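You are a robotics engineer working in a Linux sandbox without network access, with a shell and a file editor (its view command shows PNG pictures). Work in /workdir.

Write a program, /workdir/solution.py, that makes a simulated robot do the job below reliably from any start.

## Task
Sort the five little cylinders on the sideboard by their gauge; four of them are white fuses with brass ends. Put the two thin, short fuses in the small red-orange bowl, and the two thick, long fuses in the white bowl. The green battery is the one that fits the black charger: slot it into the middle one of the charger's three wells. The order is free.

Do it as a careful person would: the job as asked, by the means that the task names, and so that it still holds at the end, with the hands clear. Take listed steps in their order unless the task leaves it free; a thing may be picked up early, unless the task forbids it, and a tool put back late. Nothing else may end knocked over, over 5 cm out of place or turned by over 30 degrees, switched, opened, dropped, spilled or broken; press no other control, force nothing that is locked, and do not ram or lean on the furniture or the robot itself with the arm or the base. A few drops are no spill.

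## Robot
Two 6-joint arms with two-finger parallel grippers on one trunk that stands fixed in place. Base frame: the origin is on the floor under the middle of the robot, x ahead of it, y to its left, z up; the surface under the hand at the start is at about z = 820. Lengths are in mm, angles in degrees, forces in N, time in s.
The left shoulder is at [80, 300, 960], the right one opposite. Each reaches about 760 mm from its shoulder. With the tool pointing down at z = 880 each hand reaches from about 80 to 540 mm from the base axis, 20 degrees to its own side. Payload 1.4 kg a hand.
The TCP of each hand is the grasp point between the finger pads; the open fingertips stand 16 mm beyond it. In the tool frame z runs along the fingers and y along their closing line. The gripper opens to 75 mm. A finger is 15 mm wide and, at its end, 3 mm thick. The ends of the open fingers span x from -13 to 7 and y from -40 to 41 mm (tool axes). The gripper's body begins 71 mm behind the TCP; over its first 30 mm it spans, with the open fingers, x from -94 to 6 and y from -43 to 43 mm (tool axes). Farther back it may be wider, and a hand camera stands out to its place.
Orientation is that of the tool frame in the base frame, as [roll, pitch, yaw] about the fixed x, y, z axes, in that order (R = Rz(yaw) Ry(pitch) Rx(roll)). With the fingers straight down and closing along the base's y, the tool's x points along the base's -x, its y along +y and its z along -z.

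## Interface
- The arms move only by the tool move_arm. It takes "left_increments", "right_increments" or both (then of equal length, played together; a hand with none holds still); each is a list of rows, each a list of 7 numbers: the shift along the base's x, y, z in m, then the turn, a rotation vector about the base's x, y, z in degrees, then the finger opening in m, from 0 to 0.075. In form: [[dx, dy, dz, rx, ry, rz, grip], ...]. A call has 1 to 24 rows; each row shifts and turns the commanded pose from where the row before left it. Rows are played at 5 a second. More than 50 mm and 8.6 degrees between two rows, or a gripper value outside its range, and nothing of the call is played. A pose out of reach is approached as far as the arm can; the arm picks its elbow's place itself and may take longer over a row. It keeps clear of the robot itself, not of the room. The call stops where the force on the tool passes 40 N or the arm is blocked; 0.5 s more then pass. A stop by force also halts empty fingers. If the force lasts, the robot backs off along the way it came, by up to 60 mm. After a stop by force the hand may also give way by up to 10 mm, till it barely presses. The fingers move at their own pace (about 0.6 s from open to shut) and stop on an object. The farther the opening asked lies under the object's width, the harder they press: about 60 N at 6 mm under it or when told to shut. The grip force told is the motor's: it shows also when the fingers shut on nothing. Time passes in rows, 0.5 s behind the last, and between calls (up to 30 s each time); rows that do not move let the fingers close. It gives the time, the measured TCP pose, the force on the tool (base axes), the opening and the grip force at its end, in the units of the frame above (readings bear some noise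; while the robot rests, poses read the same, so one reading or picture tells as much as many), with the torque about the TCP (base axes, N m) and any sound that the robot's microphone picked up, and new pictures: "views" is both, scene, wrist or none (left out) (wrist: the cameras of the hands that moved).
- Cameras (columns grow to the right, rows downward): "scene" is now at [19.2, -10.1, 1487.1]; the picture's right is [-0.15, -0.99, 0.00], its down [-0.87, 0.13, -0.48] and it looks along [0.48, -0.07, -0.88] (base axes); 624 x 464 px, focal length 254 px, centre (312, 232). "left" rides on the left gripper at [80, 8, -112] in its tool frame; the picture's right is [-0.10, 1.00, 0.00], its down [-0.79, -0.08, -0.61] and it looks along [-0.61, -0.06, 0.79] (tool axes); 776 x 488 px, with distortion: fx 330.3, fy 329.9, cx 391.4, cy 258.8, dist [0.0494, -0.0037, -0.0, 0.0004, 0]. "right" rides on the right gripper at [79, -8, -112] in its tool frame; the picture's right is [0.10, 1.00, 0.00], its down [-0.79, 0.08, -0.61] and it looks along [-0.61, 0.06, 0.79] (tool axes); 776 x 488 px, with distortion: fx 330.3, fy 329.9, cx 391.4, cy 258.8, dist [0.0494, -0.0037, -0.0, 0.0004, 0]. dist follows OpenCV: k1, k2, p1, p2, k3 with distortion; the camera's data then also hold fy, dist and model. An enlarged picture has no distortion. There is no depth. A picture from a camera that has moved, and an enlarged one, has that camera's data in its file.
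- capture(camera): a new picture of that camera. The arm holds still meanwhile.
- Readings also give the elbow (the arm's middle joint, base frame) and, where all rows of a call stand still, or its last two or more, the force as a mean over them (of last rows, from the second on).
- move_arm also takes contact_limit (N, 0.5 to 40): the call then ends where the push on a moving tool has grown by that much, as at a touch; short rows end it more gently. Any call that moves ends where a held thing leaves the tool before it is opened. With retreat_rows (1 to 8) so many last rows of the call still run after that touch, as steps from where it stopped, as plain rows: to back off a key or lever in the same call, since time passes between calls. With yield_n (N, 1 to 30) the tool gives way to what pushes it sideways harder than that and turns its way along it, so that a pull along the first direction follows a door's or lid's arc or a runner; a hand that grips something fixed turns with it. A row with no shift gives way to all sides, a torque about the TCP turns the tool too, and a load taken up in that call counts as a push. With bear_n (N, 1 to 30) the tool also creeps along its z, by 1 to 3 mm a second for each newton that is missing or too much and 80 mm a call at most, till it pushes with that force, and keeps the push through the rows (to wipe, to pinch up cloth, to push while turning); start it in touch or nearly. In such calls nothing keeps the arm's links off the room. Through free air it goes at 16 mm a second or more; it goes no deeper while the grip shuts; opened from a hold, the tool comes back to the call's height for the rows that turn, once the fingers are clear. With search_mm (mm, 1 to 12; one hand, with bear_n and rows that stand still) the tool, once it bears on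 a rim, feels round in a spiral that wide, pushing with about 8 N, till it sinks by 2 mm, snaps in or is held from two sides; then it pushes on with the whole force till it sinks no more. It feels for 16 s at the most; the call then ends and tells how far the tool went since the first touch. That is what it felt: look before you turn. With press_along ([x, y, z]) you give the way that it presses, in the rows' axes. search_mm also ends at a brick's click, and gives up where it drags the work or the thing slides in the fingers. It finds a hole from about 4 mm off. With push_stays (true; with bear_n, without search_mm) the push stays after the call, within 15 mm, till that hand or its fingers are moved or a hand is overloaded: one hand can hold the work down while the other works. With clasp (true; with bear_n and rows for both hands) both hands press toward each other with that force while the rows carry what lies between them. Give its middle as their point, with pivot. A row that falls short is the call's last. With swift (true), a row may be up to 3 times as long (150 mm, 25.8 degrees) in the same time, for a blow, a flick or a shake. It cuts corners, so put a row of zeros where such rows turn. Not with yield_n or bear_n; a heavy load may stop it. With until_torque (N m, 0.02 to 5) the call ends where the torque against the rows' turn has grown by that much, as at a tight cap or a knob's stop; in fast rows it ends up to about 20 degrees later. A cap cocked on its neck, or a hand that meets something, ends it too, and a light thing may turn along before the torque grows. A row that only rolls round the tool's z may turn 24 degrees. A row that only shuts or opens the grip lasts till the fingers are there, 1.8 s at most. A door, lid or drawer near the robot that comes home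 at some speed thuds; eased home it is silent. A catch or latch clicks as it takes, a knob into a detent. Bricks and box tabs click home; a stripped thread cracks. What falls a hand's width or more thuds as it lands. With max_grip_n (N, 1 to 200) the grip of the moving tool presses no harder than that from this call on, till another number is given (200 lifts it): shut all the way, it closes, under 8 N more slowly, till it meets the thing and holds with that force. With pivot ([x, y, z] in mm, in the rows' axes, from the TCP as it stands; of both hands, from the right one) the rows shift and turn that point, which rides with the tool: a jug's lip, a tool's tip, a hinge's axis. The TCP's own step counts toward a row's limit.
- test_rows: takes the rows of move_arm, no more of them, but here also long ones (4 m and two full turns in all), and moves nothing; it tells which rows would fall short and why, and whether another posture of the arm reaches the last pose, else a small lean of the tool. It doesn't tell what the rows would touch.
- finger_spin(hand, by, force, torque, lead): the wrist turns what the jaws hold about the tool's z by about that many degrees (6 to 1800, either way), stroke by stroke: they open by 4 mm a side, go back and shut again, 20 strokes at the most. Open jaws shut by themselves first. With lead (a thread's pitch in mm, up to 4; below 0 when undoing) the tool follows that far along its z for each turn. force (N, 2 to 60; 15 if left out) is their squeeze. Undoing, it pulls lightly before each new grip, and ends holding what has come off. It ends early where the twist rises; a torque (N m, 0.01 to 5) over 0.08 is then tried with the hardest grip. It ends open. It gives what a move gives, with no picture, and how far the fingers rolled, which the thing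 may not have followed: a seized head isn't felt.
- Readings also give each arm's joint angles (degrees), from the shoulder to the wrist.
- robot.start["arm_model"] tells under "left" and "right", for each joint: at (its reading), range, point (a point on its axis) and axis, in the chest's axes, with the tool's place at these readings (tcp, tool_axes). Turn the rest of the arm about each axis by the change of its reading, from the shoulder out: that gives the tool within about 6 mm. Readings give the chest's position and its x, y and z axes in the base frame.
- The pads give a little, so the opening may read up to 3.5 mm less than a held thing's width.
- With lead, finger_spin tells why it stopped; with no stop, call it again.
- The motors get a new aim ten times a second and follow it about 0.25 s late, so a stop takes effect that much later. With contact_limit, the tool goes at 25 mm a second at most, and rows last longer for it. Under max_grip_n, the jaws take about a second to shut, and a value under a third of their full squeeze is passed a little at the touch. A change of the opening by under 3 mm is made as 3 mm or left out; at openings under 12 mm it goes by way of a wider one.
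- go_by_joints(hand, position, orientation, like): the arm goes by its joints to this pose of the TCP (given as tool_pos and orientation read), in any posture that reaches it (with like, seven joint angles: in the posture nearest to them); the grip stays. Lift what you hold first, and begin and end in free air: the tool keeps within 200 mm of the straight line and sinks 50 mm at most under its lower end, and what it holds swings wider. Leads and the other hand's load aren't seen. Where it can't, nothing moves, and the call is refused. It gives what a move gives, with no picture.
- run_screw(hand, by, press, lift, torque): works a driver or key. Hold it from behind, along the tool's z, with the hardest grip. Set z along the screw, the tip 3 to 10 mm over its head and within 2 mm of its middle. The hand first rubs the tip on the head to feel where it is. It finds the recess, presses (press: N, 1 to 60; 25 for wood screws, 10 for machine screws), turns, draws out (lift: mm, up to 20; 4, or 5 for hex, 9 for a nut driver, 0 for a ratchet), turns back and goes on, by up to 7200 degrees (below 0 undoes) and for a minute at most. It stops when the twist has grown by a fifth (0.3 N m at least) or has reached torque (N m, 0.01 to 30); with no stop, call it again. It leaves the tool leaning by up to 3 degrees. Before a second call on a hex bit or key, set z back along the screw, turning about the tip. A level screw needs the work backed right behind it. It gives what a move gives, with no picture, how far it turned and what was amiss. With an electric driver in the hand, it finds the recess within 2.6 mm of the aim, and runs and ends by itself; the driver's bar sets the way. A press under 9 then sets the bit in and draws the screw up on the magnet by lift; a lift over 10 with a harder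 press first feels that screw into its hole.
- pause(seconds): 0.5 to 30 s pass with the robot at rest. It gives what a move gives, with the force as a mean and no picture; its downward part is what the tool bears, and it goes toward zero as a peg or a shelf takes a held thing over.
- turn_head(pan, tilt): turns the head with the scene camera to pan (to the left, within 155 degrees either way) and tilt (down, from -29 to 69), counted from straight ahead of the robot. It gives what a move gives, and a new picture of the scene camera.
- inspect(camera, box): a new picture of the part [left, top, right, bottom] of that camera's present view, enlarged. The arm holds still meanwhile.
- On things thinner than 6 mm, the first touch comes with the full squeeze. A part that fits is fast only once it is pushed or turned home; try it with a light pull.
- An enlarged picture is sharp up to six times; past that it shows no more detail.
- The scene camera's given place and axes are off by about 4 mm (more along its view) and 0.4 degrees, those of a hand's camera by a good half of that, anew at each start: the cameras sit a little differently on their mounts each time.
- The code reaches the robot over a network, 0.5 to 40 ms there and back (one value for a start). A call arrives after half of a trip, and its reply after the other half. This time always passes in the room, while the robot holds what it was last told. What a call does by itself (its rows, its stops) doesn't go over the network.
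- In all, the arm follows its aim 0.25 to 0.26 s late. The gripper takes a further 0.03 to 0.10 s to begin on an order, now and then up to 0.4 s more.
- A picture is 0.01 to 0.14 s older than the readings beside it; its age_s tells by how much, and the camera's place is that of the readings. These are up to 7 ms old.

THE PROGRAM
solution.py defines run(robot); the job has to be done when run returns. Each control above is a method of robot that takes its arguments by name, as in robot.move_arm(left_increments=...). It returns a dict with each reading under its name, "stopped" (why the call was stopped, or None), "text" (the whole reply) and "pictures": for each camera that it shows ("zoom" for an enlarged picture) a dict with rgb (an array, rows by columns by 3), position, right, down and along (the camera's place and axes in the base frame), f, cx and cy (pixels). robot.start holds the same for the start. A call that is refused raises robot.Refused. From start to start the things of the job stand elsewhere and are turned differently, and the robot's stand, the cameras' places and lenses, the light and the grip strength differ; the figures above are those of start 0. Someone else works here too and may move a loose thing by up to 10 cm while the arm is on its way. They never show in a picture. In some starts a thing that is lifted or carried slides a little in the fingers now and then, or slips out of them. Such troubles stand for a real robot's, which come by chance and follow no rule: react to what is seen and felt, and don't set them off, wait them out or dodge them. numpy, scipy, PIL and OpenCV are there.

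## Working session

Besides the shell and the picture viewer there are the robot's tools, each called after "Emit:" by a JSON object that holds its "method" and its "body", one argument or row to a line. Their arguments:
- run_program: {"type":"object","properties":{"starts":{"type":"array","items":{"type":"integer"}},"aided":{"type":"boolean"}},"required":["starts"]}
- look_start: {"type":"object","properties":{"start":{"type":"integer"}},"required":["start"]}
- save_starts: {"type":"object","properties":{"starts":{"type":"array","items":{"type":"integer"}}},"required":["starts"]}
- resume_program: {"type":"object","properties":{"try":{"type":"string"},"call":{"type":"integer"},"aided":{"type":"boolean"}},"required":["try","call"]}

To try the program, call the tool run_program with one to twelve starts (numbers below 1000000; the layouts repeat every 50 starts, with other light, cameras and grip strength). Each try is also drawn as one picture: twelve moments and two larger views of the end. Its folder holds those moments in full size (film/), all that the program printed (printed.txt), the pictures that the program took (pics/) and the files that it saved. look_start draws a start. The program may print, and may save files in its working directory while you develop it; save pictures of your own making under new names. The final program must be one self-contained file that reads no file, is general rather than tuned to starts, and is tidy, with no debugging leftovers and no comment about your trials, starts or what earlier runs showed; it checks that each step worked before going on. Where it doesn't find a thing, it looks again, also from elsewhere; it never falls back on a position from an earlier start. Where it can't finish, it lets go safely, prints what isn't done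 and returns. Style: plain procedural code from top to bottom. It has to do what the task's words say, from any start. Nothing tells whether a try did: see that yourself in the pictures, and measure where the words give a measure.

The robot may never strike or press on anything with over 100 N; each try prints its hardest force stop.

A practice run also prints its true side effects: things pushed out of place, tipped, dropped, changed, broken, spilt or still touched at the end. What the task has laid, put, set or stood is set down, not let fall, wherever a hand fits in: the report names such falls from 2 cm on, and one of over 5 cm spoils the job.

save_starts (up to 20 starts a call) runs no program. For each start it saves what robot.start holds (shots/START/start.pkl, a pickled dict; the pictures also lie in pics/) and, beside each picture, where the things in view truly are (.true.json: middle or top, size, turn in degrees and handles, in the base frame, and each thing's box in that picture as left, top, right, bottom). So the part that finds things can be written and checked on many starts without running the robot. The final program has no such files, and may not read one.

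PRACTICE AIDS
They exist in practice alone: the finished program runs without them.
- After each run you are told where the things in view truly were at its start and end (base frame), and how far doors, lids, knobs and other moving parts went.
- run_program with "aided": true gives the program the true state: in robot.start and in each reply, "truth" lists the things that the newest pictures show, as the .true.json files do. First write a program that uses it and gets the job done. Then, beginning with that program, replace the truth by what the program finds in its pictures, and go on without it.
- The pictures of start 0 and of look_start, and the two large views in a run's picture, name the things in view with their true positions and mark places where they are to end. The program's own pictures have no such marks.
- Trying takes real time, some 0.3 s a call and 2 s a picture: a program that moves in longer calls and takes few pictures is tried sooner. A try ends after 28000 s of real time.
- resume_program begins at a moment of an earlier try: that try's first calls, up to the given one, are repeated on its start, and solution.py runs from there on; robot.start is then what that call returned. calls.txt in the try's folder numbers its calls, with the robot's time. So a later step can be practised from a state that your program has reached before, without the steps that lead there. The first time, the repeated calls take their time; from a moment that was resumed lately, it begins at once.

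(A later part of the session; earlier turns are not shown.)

View /workdir/m.png

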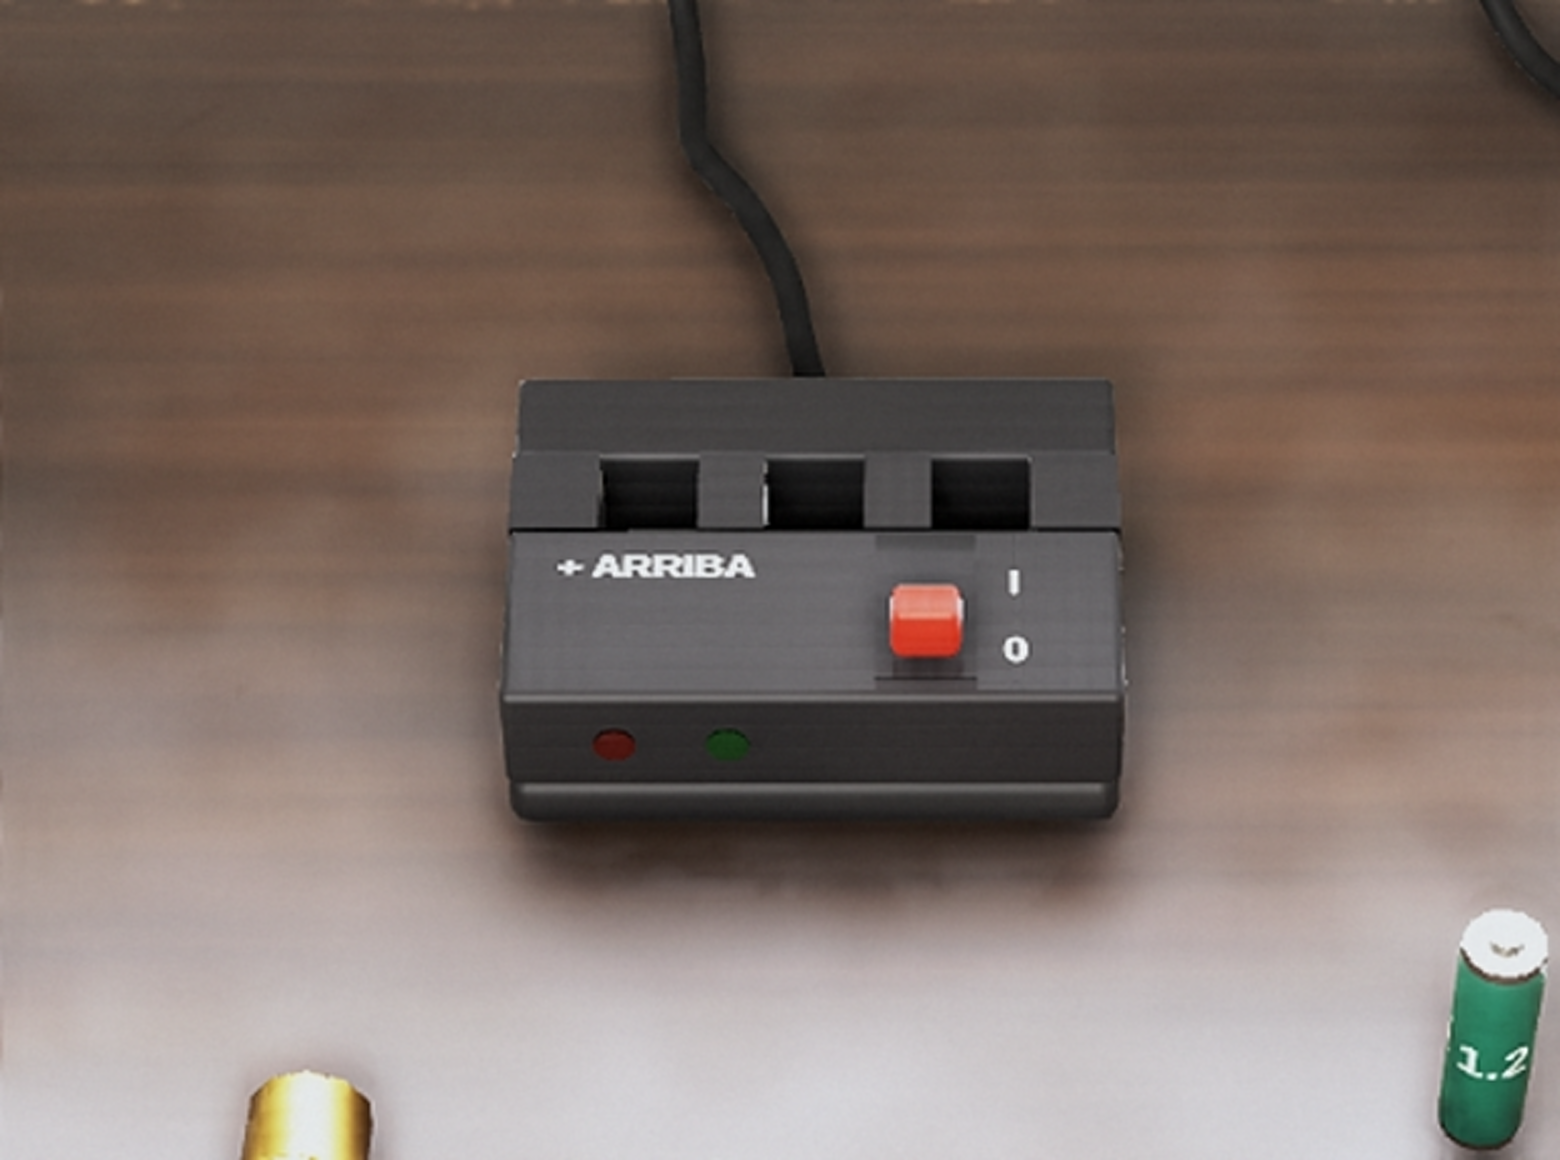

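```bash
cd /workdir; cat > chk.py <<'E'
import pickle,numpy as np,json,cv2
from scipy.spatial.transform import Rotation as Rot
from scipy.optimize import least_squares
log=pickle.load(open('runs/004_start0/log.pkl','rb'))
for r in log:
    print(r.get('t'),list(r['pictures']), len(r['truth']), list(r.keys())[:4])
print(json.dumps(log[5]['truth'])[:5000])
print(json.dumps(log[2]['truth'])[:3000])
E
python3 chk.py; cat shots/0/pics/000_right.true.json
```

```text
1.2 ['scene'] 16 ['stopped', 'text', 't', 'left_tool_pos']
None ['zoom'] 16 ['stopped', 'text', '2.06 times; it has an f, cx and cy of its own', 'truth']
None ['zoom'] 16 ['stopped', 'text', '7.73 times; it has an f, cx and cy of its own', 'truth']
None ['zoom'] 16 ['stopped', 'text', '5.95 times; it has an f, cx and cy of its own', 'truth']
2.3 [] 16 ['stopped', 'text', 't', 'left_tool_pos']
4.0 ['scene', 'right'] 16 ['stopped', 'text', 't', 'left_tool_pos']
None ['zoom'] 16 ['stopped', 'text', '2.81 times; it has an f, cx and cy of its own', 'truth']
6.2 ['scene', 'right'] 16 ['stopped', 'text', 't', 'left_tool_pos']
None ['zoom'] 16 ['stopped', 'text', '2.81 times; it has an f, cx and cy of its own', 'truth']
8.1 ['scene', 'right'] 16 ['stopped', 'text', 't', 'left_tool_pos']
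None ['zoom'] 16 ['stopped', 'text', '1.96 times; it has an f, cx and cy of its own', 'truth']
9.3 ['scene', 'right'] 16 ['stopped', 'text', 't', 'left_tool_pos']
12.4 ['scene', 'right'] 16 ['stopped', 'text', 't', 'left_tool_pos']
None ['zoom'] 16 ['stopped', 'text', '2.81 times; it has an f, cx and cy of its own', 'truth']
15.6 ['scene', 'right'] 16 ['stopped', 'text', 't', 'left_tool_pos']
[{"name": "30 A cartridge fuse", "centre": [430.0, -138.0, 827.0], "size": [14.0, 50.0, 14.0], "yaw": 7.0, "tilt": 0, "foot_top_z": [820.0, 834.0]}, {"name": "salsa bowl", "centre": [451.0, -296.0, 842.0], "size": [100.0, 100.0, 43.0], "yaw": -140.0, "tilt": 0, "foot_top_z": [820.0, 863.0]}, {"name": "30 A cartridge fuse", "centre": [478.0, -65.0, 827.0], "size": [14.0, 50.0, 14.0], "yaw": -3.0, "tilt": 0, "foot_top_z": [820.0, 834.0]}, {"name": "60 A cartridge fuse", "centre": [515.0, -171.0, 830.0], "size": [21.0, 76.0, 21.0], "yaw": -75.0, "tilt": 0, "foot_top_z": [820.0, 841.0]}, {"name": "soup bowl", "centre": [473.0, 263.0, 852.0], "size": [132.0, 132.0, 65.0], "yaw": 18.0, "tilt": 0, "foot_top_z": [820.0, 885.0]}, {"name": "60 A cartridge fuse", "centre": [492.0, 106.0, 830.0], "size": [21.0, 76.0, 21.0], "yaw": -92.0, "tilt": 0, "foot_top_z": [820.0, 841.0]}, {"name": "rechargeable battery", "centre": [535.0, -95.0, 845.0], "size": [14.0, 14.0, 50.0], "yaw": -120.0, "tilt": 0, "foot_top_z": [820.0, 870.0]}, {"name": "charger well 2", "top": [650.0, 20.0, 832.0], "size": [18.0, 18.0], "yaw": -90.0}, {"name": "charger switch", "centre": [612.0, 0.0, 863.0], "handles": [[612.0, 0.0, 863.0]], "moves": "slides", "axis": [1.0, 0.0, 0.0], "now": 0.0, "shut_open": [0.0, 14.0]}, {"name": "games drawer", "centre": [546.0, -90.0, 713.0], "handles": [[352.0, -90.0, 740.0]], "moves": "slides",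 "axis": [-1.0, 0.0, 0.0], "now": 0.0, "shut_open": [0.0, 312.0]}, {"name": "battery charger", "centre": [640.0, 20.0, 838.0], "size": [110.0, 80.0, 36.0], "yaw": -90.0, "tilt": 0, "foot_top_z": [820.0, 856.0]}, {"name": "router", "centre": [730.0, -280.0, 905.0], "size": [180.0, 140.0, 171.0], "yaw": -90.0, "tilt": 0, "foot_top_z": [820.0, 991.0]}, {"name": "key card", "centre": [490.0, 530.0, 821.0], "size": [54.0, 85.0, 1.0], "yaw": 102.0, "tilt": 0, "foot_top_z": [820.0, 821.0]}, {"name": "router switch", "centre": [727.0, -330.0, 869.0], "handles": [[727.0, -330.0, 870.0]], "moves": "slides", "axis": [1.0, 0.0, 0.0], "now": 14.0, "shut_open": [0.0, 14.0]}, {"name": "vaporiser switch", "centre": [624.0, 240.0, 832.0], "handles": [[624.0, 240.0, 832.0]], "moves": "slides", "axis": [-0.01, 0.0, 1.0], "now": -0.0, "shut_open": [0.0, 8.0]}, {"name": "router cord", "centre": [805.0, -131.0, 869.0], "corners": [[750.0, -189.0, 835.0], [750.0, -189.0, 835.0], [828.0, -114.0, 893.0], [827.0, -113.0, 865.0]], "top_z": 971.0}]
[{"name": "30 A cartridge fuse", "centre": [430.0, -138.0, 827.0], "size": [14.0, 50.0, 14.0], "yaw": 7.0, "tilt": 0, "foot_top_z": [820.0, 834.0]}, {"name": "salsa bowl", "centre": [451.0, -296.0, 842.0], "size": [100.0, 100.0, 43.0], "yaw": -140.0, "tilt": 0, "foot_top_z": [820.0, 863.0]}, {"name": "30 A cartridge fuse", "centre": [478.0, -65.0, 827.0], "size": [14.0, 50.0, 14.0], "yaw": -3.0, "tilt": 0, "foot_top_z": [820.0, 834.0]}, {"name": "60 A cartridge fuse", "centre": [515.0, -171.0, 830.0], "size": [21.0, 76.0, 21.0], "yaw": -75.0, "tilt": 0, "foot_top_z": [820.0, 841.0]}, {"name": "soup bowl", "centre": [473.0, 263.0, 852.0], "size": [132.0, 132.0, 65.0], "yaw": 18.0, "tilt": 0, "foot_top_z": [820.0, 885.0]}, {"name": "60 A cartridge fuse", "centre":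 [492.0, 106.0, 830.0], "size": [21.0, 76.0, 21.0], "yaw": -92.0, "tilt": 0, "foot_top_z": [820.0, 841.0]}, {"name": "rechargeable battery", "centre": [535.0, -95.0, 845.0], "size": [14.0, 14.0, 50.0], "yaw": -120.0, "tilt": 0, "foot_top_z": [820.0, 870.0]}, {"name": "charger well 2", "top": [650.0, 20.0, 832.0], "size": [18.0, 18.0], "yaw": -90.0}, {"name": "key card", "centre": [490.0, 530.0, 821.0], "size": [54.0, 85.0, 1.0], "yaw": 102.0, "tilt": 0, "foot_top_z": [820.0, 821.0]}, {"name": "games drawer", "centre": [546.0, -90.0, 713.0], "handles": [[352.0, -90.0, 740.0]], "moves": "slides", "axis": [-1.0, 0.0, 0.0], "now": 0.0, "shut_open": [0.0, 312.0]}, {"name": "router", "centre": [730.0, -280.0, 905.0], "size": [180.0, 140.0, 171.0], "yaw": -90.0, "tilt": 0, "foot_top_z": [820.0, 991.0]}, {"name": "sideboard top drawer", "centre": [537.0, 417.0, 652.0], "handles": [[352.0, 416.0, 695.0]], "moves": "slides", "axis": [-1.0, 0.0, 0.0], "now": 0.0, "shut_open": [0.0, 312.0]}, {"name": "charger switch", "centre": [612.0, 0.0, 863.0], "handles": [[612.0, 0.0, 863.0]], "moves": "slides", "axis": [1.0, 0.0, 0.0], "now": 0.0, "shut_open": [0.0, 14.0]}, {"name": "safe door", "centre": [520.0, -640.0, 942.0], "moves": "turns", "axis": [0.0, 0.0, -1.0], "pivot": [512.0, -464.0, 820.0], "now": 0.0, "shut_open": [0.0, 100.0]}, {"name": "mosquito vaporiser", "centre": [680.0, 240.0, 835.0], "size": [100.0, 100.0, 30.0], "yaw": -90.0, "tilt": 1, "foot_top_z": [820.0, 851.0]}, {"name": "bedding drawer", "centre": [545.0, -607.0, 713.0], "handles": [[352.0, -606.0, 740.0]], "moves": "slides", "axis": [-1.0, 0.0, 0.0], "now": 0.0, "shut_open": [0.0, 312.0]}]
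{"time_s": 0.0, "things": [{"name": "30 A cartridge fuse", "centre": [430.0, -138.0, 827.0], "size": [14.0, 50.0, 14.0], "yaw": 7.0, "tilt": 0, "foot_top_z": [820.0, 834.0], "box": [589, 223, 687, 253]}, {"name": "salsa bowl", "centre": [451.0, -296.0, 842.0], "size": [100.0, 100.0, 43.0], "yaw": -140.0, "tilt": 0, "foot_top_z": [820.0, 863.0], "box": [300, 208, 471, 355]}, {"name": "30 A cartridge fuse", "centre": [478.0, -65.0, 827.0], "size": [14.0, 50.0, 14.0], "yaw": -3.0, "tilt": 0, "foot_top_z": [820.0, 834.0], "box": [661, 285, 749, 308]}, {"name": "60 A cartridge fuse", "centre": [515.0, -171.0, 830.0], "size": [21.0, 76.0, 21.0], "yaw": -75.0, "tilt": 0, "foot_top_z": [820.0, 841.0], "box": [544, 287, 563, 304]}, {"name": "soup bowl", "centre": [473.0, 263.0, 852.0], "size": [132.0, 132.0, 65.0], "yaw": 18.0, "tilt": 0, "foot_top_z": [820.0, 885.0]}, {"name": "60 A cartridge fuse", "centre": [492.0, 106.0, 830.0], "size": [21.0, 76.0, 21.0], "yaw": -92.0, "tilt": 0, "foot_top_z": [820.0, 841.0]}, {"name": "rechargeable battery", "centre": [535.0, -95.0, 845.0], "size": [14.0, 14.0, 50.0], "yaw": -120.0, "tilt": 0, "foot_top_z": [820.0, 870.0], "box": [610, 335, 673, 399]}, {"name": "charger well 2", "top": [650.0, 20.0, 832.0], "size": [18.0, 18.0], "yaw": -90.0}, {"name": "key card", "centre": [490.0, 530.0, 821.0], "size": [54.0, 85.0, 1.0], "yaw": 102.0, "tilt": 0, "foot_top_z": [820.0, 821.0]}, {"name": "games drawer", "centre": [546.0, -90.0, 713.0], "handles": [[352.0, -90.0, 740.0]], "moves": "slides", "axis": [-1.0, 0.0, 0.0], "now": 0.0, "shut_open": [0.0, 312.0], "box": [296, 62, 828, 185]}, {"name": "router", "centre": [730.0, -280.0, 905.0], "size": [180.0, 140.0, 171.0], "yaw": -90.0, "tilt": 0, "foot_top_z": [820.0, 991.0]}, {"name": "sideboard top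 drawer", "centre": [537.0, 417.0, 652.0], "handles": [[352.0, 416.0, 695.0]], "moves": "slides", "axis": [-1.0, 0.0, 0.0], "now": 0.0, "shut_open": [0.0, 312.0], "box": [782, 87, 827, 98]}, {"name": "charger switch", "centre": [612.0, 0.0, 863.0], "handles": [[612.0, 0.0, 863.0]], "moves": "slides", "axis": [1.0, 0.0, 0.0], "now": 0.0, "shut_open": [0.0, 14.0], "box": [705, 430, 733, 449]}, {"name": "safe door", "centre": [520.0, -640.0, 942.0], "moves": "turns", "axis": [0.0, 0.0, -1.0], "pivot": [512.0, -464.0, 820.0], "now": 0.0, "shut_open": [0.0, 100.0], "box": [-48, 325, 158, 534]}, {"name": "mosquito vaporiser", "centre": [680.0, 240.0, 835.0], "size": [100.0, 100.0, 30.0], "yaw": -90.0, "tilt": 1, "foot_top_z": [820.0, 851.0], "box": [810, 431, 828, 469]}, {"name": "bedding drawer", "centre": [545.0, -607.0, 713.0], "handles": [[352.0, -606.0, 740.0]], "moves": "slides", "axis": [-1.0, 0.0, 0.0], "now": 0.0, "shut_open": [0.0, 312.0], "box": [-45, 25, 323, 167]}]}
```

```bash
cd /workdir; cat > kin.py <<'E'
import numpy as np
from scipy.spatial.transform import Rotation as Rot
SIDE={'left':-1,'right':1}
DOWN=np.diag([-1.,1,-1])
def rot(axis,deg):
    return Rot.from_euler(axis,deg,degrees=True).as_matrix()
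UP,FORE,FOFF,WR,TZ,TX=264.0,245.0,60.0,74.0,166.25,44.07
LO=np.array([-148,-88,2,-88,2,-118.]);HI=np.array([173,118,175,88,178,118.])
def fk(h,q):
    s=SIDE[h]
    A=rot('z',s*q[0]);p=np.array([60,-300.*s,960])+A@[20,0,0]
    A=A@rot('y',q[1]);p=p+A@[0,0,UP]
    A=A@rot('y',q[2]);p=p+A@[-FOFF,0,FORE]
    A=A@rot('y',q[3]);p=p+A@[0,0,WR]
    R=A@rot('y',-180)@rot('x',-s*(q[4]-90))@rot('z',-s*q[5])@DOWN
    return p+R@[TX,0,TZ],R
def ik(h,p,R):
    s=SIDE[h]
    w=np.asarray(p,float)-R@[TX,0,TZ]-[60,-300.*s,960]
    a=np.arctan2(w[1],w[0])
    M=rot('z',-np.degrees(a))@R@DOWN
    e=Rot.from_matrix(M).as_euler('YXZ',degrees=True)
    tot=e[0]+180
    r=np.hypot(w[0],w[1])-20-WR*np.sin(np.radians(tot));z=w[2]-WR*np.cos(np.radians(tot))
    d=np.hypot(r,z);L=np.hypot(FORE,FOFF)
    c=(d*d-UP*UP-L*L)/(2*UP*L)
    if abs(c)>1: return None
    b=np.arccos(c)
    q2=np.degrees(np.arctan2(r,z)-np.arctan2(L*np.sin(b),UP+L*np.cos(b)))
    q3=np.degrees(b+np.arctan2(FOFF,FORE))
    return np.array([s*np.degrees(a),q2,q3,tot-q2-q3,90-s*e[1],-s*e[2]])
def joints(r,h): return np.delete(np.array(r[h+'_joint angles'],float),2)
def pose(r,h):
    return np.array(r[h+'_tool_pos'],float), Rot.from_euler('xyz',r[h+'_orientation'],degrees=True).as_matrix()
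def frame(az,tilt,roll=0):
    return rot('z',az)@rot('y',-tilt)@DOWN@rot('z',roll)
def rv(R): return Rot.from_matrix(R).as_rotvec(degrees=True)
E
python3 - <<'E'
import pickle,sys
sys.path.insert(0,'/workdir')
from kin import *
np.set_printoptions(precision=2,suppress=True)
log=[r for r in pickle.load(open('/workdir/runs/004_start0/log.pkl','rb')) if 't' in r]+[pickle.load(open(f'/workdir/shots/{s}/start.pkl','rb')) for s in (1,2,9)]
for r in log:
    for h in SIDE:
        p,R=pose(r,h);q=joints(r,h);P,RR=fk(h,q)
        c=r['pictures'].get(h)
        print(h,r[h+'_gripper_width'],R.T@(P-p),rv(RR@R.T),ik(h,p,R)-q, R.T@(c['position']-p) if c else '', R.T@c['along']*100 if c else '')
E
```

```text
left 75.0 [ 0.07 -0.12 -0.  ] [ 0.   0.  -0.1] [-0.04  0.01 -0.01  0.   -0.    0.06]  
right 75.0 [ 0.18 -0.17 -0.19] [-0. -0. -0.] [ 0.03  0.05 -0.03 -0.02 -0.    0.03]  
left 75.0 [ 0.07 -0.12 -0.  ] [ 0.   0.  -0.1] [-0.04  0.01 -0.01  0.   -0.    0.06]  
right 75.0 [-0.17 -0.07 -0.26] [ 0. -0. -0.] [ 0.01 -0.04  0.12 -0.08  0.    0.01]  
left 75.0 [ 0.07 -0.12 -0.  ] [ 0.   0.  -0.1] [-0.04  0.01 -0.01  0.   -0.    0.06]  
right 75.0 [-0.   -0.    0.08] [-0.05 -0.02  0.1 ] [-0.03  0.01 -0.03  0.03 -0.05  0.08] [  80.35   -6.81 -111.77] [-60.77   6.04  79.19]
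left 75.0 [ 0.07 -0.1  -0.  ] [0. 0. 0.] [-0.02  0.01 -0.01  0.   -0.   -0.02]  
right 75.0 [ 0.11  0.12 -0.04] [-0.02  0.03  0.1 ] [ 0.01 -0.    0.02 -0.06  0.07  0.07] [  80.06   -6.99 -112.49] [-60.78   6.    79.17]
left 75.0 [ 0.07 -0.12 -0.  ] [ 0.   0.  -0.1] [-0.04  0.01 -0.01  0.   -0.    0.06]  
right 75.0 [-0.33  0.03 -0.38] [ 0.04 -0.06 -0.02] [-0.    0.09 -0.09  0.07 -0.01 -0.02] [  80.09   -6.73 -112.43] [-60.89   5.9   79.1 ]
left 75.0 [ 0.07 -0.12 -0.  ] [ 0.   0.  -0.1] [-0.04  0.01 -0.01  0.   -0.    0.06]  
right 13.9 [-0.65 -0.08 -0.39] [ 0.04 -0.05 -0.02] [ 0.01  0.06  0.03 -0.03  0.   -0.01] [  79.98   -6.8  -112.52] [-60.9    5.96  79.08]
left 75.0 [ 0.07 -0.1  -0.  ] [0. 0. 0.] [-0.02  0.01 -0.01  0.   -0.   -0.02]  
right 74.7 [ 0.08 -0.22  0.02] [-0.02 -0.03 -0.07] [-0.06  0.03 -0.09  0.08 -0.12 -0.05] [  80.8    -8.38 -112.47] [-60.9    5.83  79.1 ]
left 75.0 [ 0.07 -0.2  -0.  ] [0. 0. 0.] [-0.04  0.01 -0.01  0.   -0.   -0.04]  
right 0.0 [ 0.62  0.23 -0.29] [-0.05  0.02  0.02] [-0.06  0.09 -0.13  0.01 -0.05  0.  ] [  80.3    -6.48 -112.55] [-60.87   5.89  79.13]
left 75.0 [ 0.24 -0.28 -0.1 ] [ 0.   0.  -0.1] [-0.05  0.06 -0.06  0.   -0.    0.05] [  79.77    8.98 -111.83] [-60.93  -5.95  79.07]
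right 75.0 [0.25 0.25 0.12] [-0. -0. -0.] [-0.04  0.05 -0.1   0.05 -0.   -0.04] [  80.6    -7.46 -111.82] [-60.87   5.98  79.12]
left 75.0 [0.21 0.28 0.  ] [ 0. -0.  0.] [ 0.04  0.05 -0.07  0.02 -0.    0.04] [  80.44    8.06 -111.73] [-60.9   -5.91  79.1 ]
right 75.0 [0.34 0.19 0.11] [-0.   0.   0.1] [-0.04  0.06 -0.12  0.06 -0.    0.06] [  80.08   -8.47 -111.71] [-60.99   6.1   79.01]
left 75.0 [-0.02  0.01 -0.44] [0. 0. 0.] [ 0.    0.03  0.07 -0.1  -0.    0.  ] [  79.18    6.75 -112.08] [-60.71  -5.94  79.24]
right 75.0 [ 0.3   0.02 -0.11] [ 0.    0.03 -0.  ] [ 0.02  0.03 -0.02 -0.03 -0.02  0.02] [  78.81   -8.17 -111.47] [-60.76   6.07  79.2 ]
```

```bash
cd /workdir; cat > exp2.py <<'E'
import pickle
def run(robot):
    np.set_printoptions(precision=1,suppress=True,linewidth=200)
    log=[]
    st={}
    cmd={h:pose(robot.start,h) for h in SIDE}
    def go(h,p,R,g=0.075,views='none',tag='',step=30,**k):
        p=np.array(p,float);p0,R0=cmd[h]
        v=rv(R@R0.T)
        n=int(max(np.linalg.norm(p-p0)/step,np.linalg.norm(v)/7))+1
        for i in range(1,n+1):
            q=ik(h,p0+(p-p0)*i/n,Rot.from_rotvec(v*i/n,degrees=True).as_matrix()@R0)
            if q is None or (q<LO+2).any() or (q>HI-2).any():
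                print('skip',h,p,q);return None
        rows=[list((p-p0)/n/1000)+list(v/n)+[g]]*n
        while rows:
            r=robot.move_arm(**{h+'_increments':rows[:24]},views=views if len(rows)<=24 else 'none',**k);rows=rows[24:]
        cmd[h]=(p,R)
        pp,RR=pose(r,h)
        print(h,tag,p,'err',pp-p,rv(RR@R.T),'F',r[h+'_force'],r['stopped'],'q',joints(r,h),'dq',joints(r,h)-ik(h,p,R),r['t'],'OOR' if 'out of reach' in r['text'] else '')
        r['cmd']=(p,R);r['hand']=h;r['tag']=tag
        log.append(r);return r
    def zoom(p,half):
        c=st['scene'];d=np.array(p)-c['position']
        u=c['cx']+c['f']*d@c['right']/(d@c['along']);v=c['cy']+c['f']*d@c['down']/(d@c['along'])
        half=half*c['f']/(d@c['along'])
        r=robot.inspect(camera='scene',box=[int(u-half),int(v-half*.74),int(u+half),int(v+half*.74)])
        r['tag']='scene';log.append(r)
        return r
    def park(h):
        go(h,[230,-400*SIDE[h],1000],frame(-20*SIDE[h],10),tag='park')
    for h in SIDE:
        go(h,cmd[h][0]+[0,0,90],cmd[h][1]);park(h)
    r=robot.turn_head(pan=0,tilt=52);r['tag']='head';log.append(r);st['scene']=r['pictures']['scene']
    T=r['truth']
    zoom([530,200,820],280);zoom([530,-230,820],280)
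    cyl=np.array([t['centre'] for t in T if 'fuse' in t['name'] or t['name']=='rechargeable battery'])
    mid=cyl.mean(0)
    zoom(mid,200)
    well=[t['top'] for t in T if 'well' in t['name']][0]
    zoom(np.array(well)+[-10,0,20],80)
    if mid[0]>0:
      for h in ('right','left'):
        s=SIDE[h]
        az=np.degrees(np.arctan2(mid[1]+300*s,mid[0]-60))
        u=np.array([np.cos(np.radians(az)),np.sin(np.radians(az)),0])
        base=np.array([60,-300*s,0])
        for (r_,z,da,t,ro) in [(380,980,0,10,0),(440,960,0,15,0),(460,960,0,15,60),(490,960,0,15,100),(460,960,0,15,-60),(490,960,0,15,-100),(430,950,25,25,0),(430,950,-25,25,0),(400,950,0,40,0),(540,950,0,30,0),(370,930,0,50,0)]:
            go(h,base+u*r_+[0,0,z],frame(az+da,t,ro),views='wrist',tag='cal')
        if h=='right':
            p=base+u*640+[0,0,960];R=frame(az,55)
            go(h,p,R)
            for d in [(0,0,-2)]*6+[(0,0,2)]*6+[tuple(-2*u)]*6+[tuple(2*u)]*6+[(-2*u[1],2*u[0],0)]*5+[(2*u[1],-2*u[0],0)]*6+[(0,0,0)]*3:
                p=p+d;go(h,p,R,tag='step')
            go(h,base+u*400+[0,0,980],frame(az,30))
        park(h)
    pickle.dump(log,open('log.pkl','wb'))
E
cat kin.py exp2.py > solution.py
```

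```text
(no output)
```

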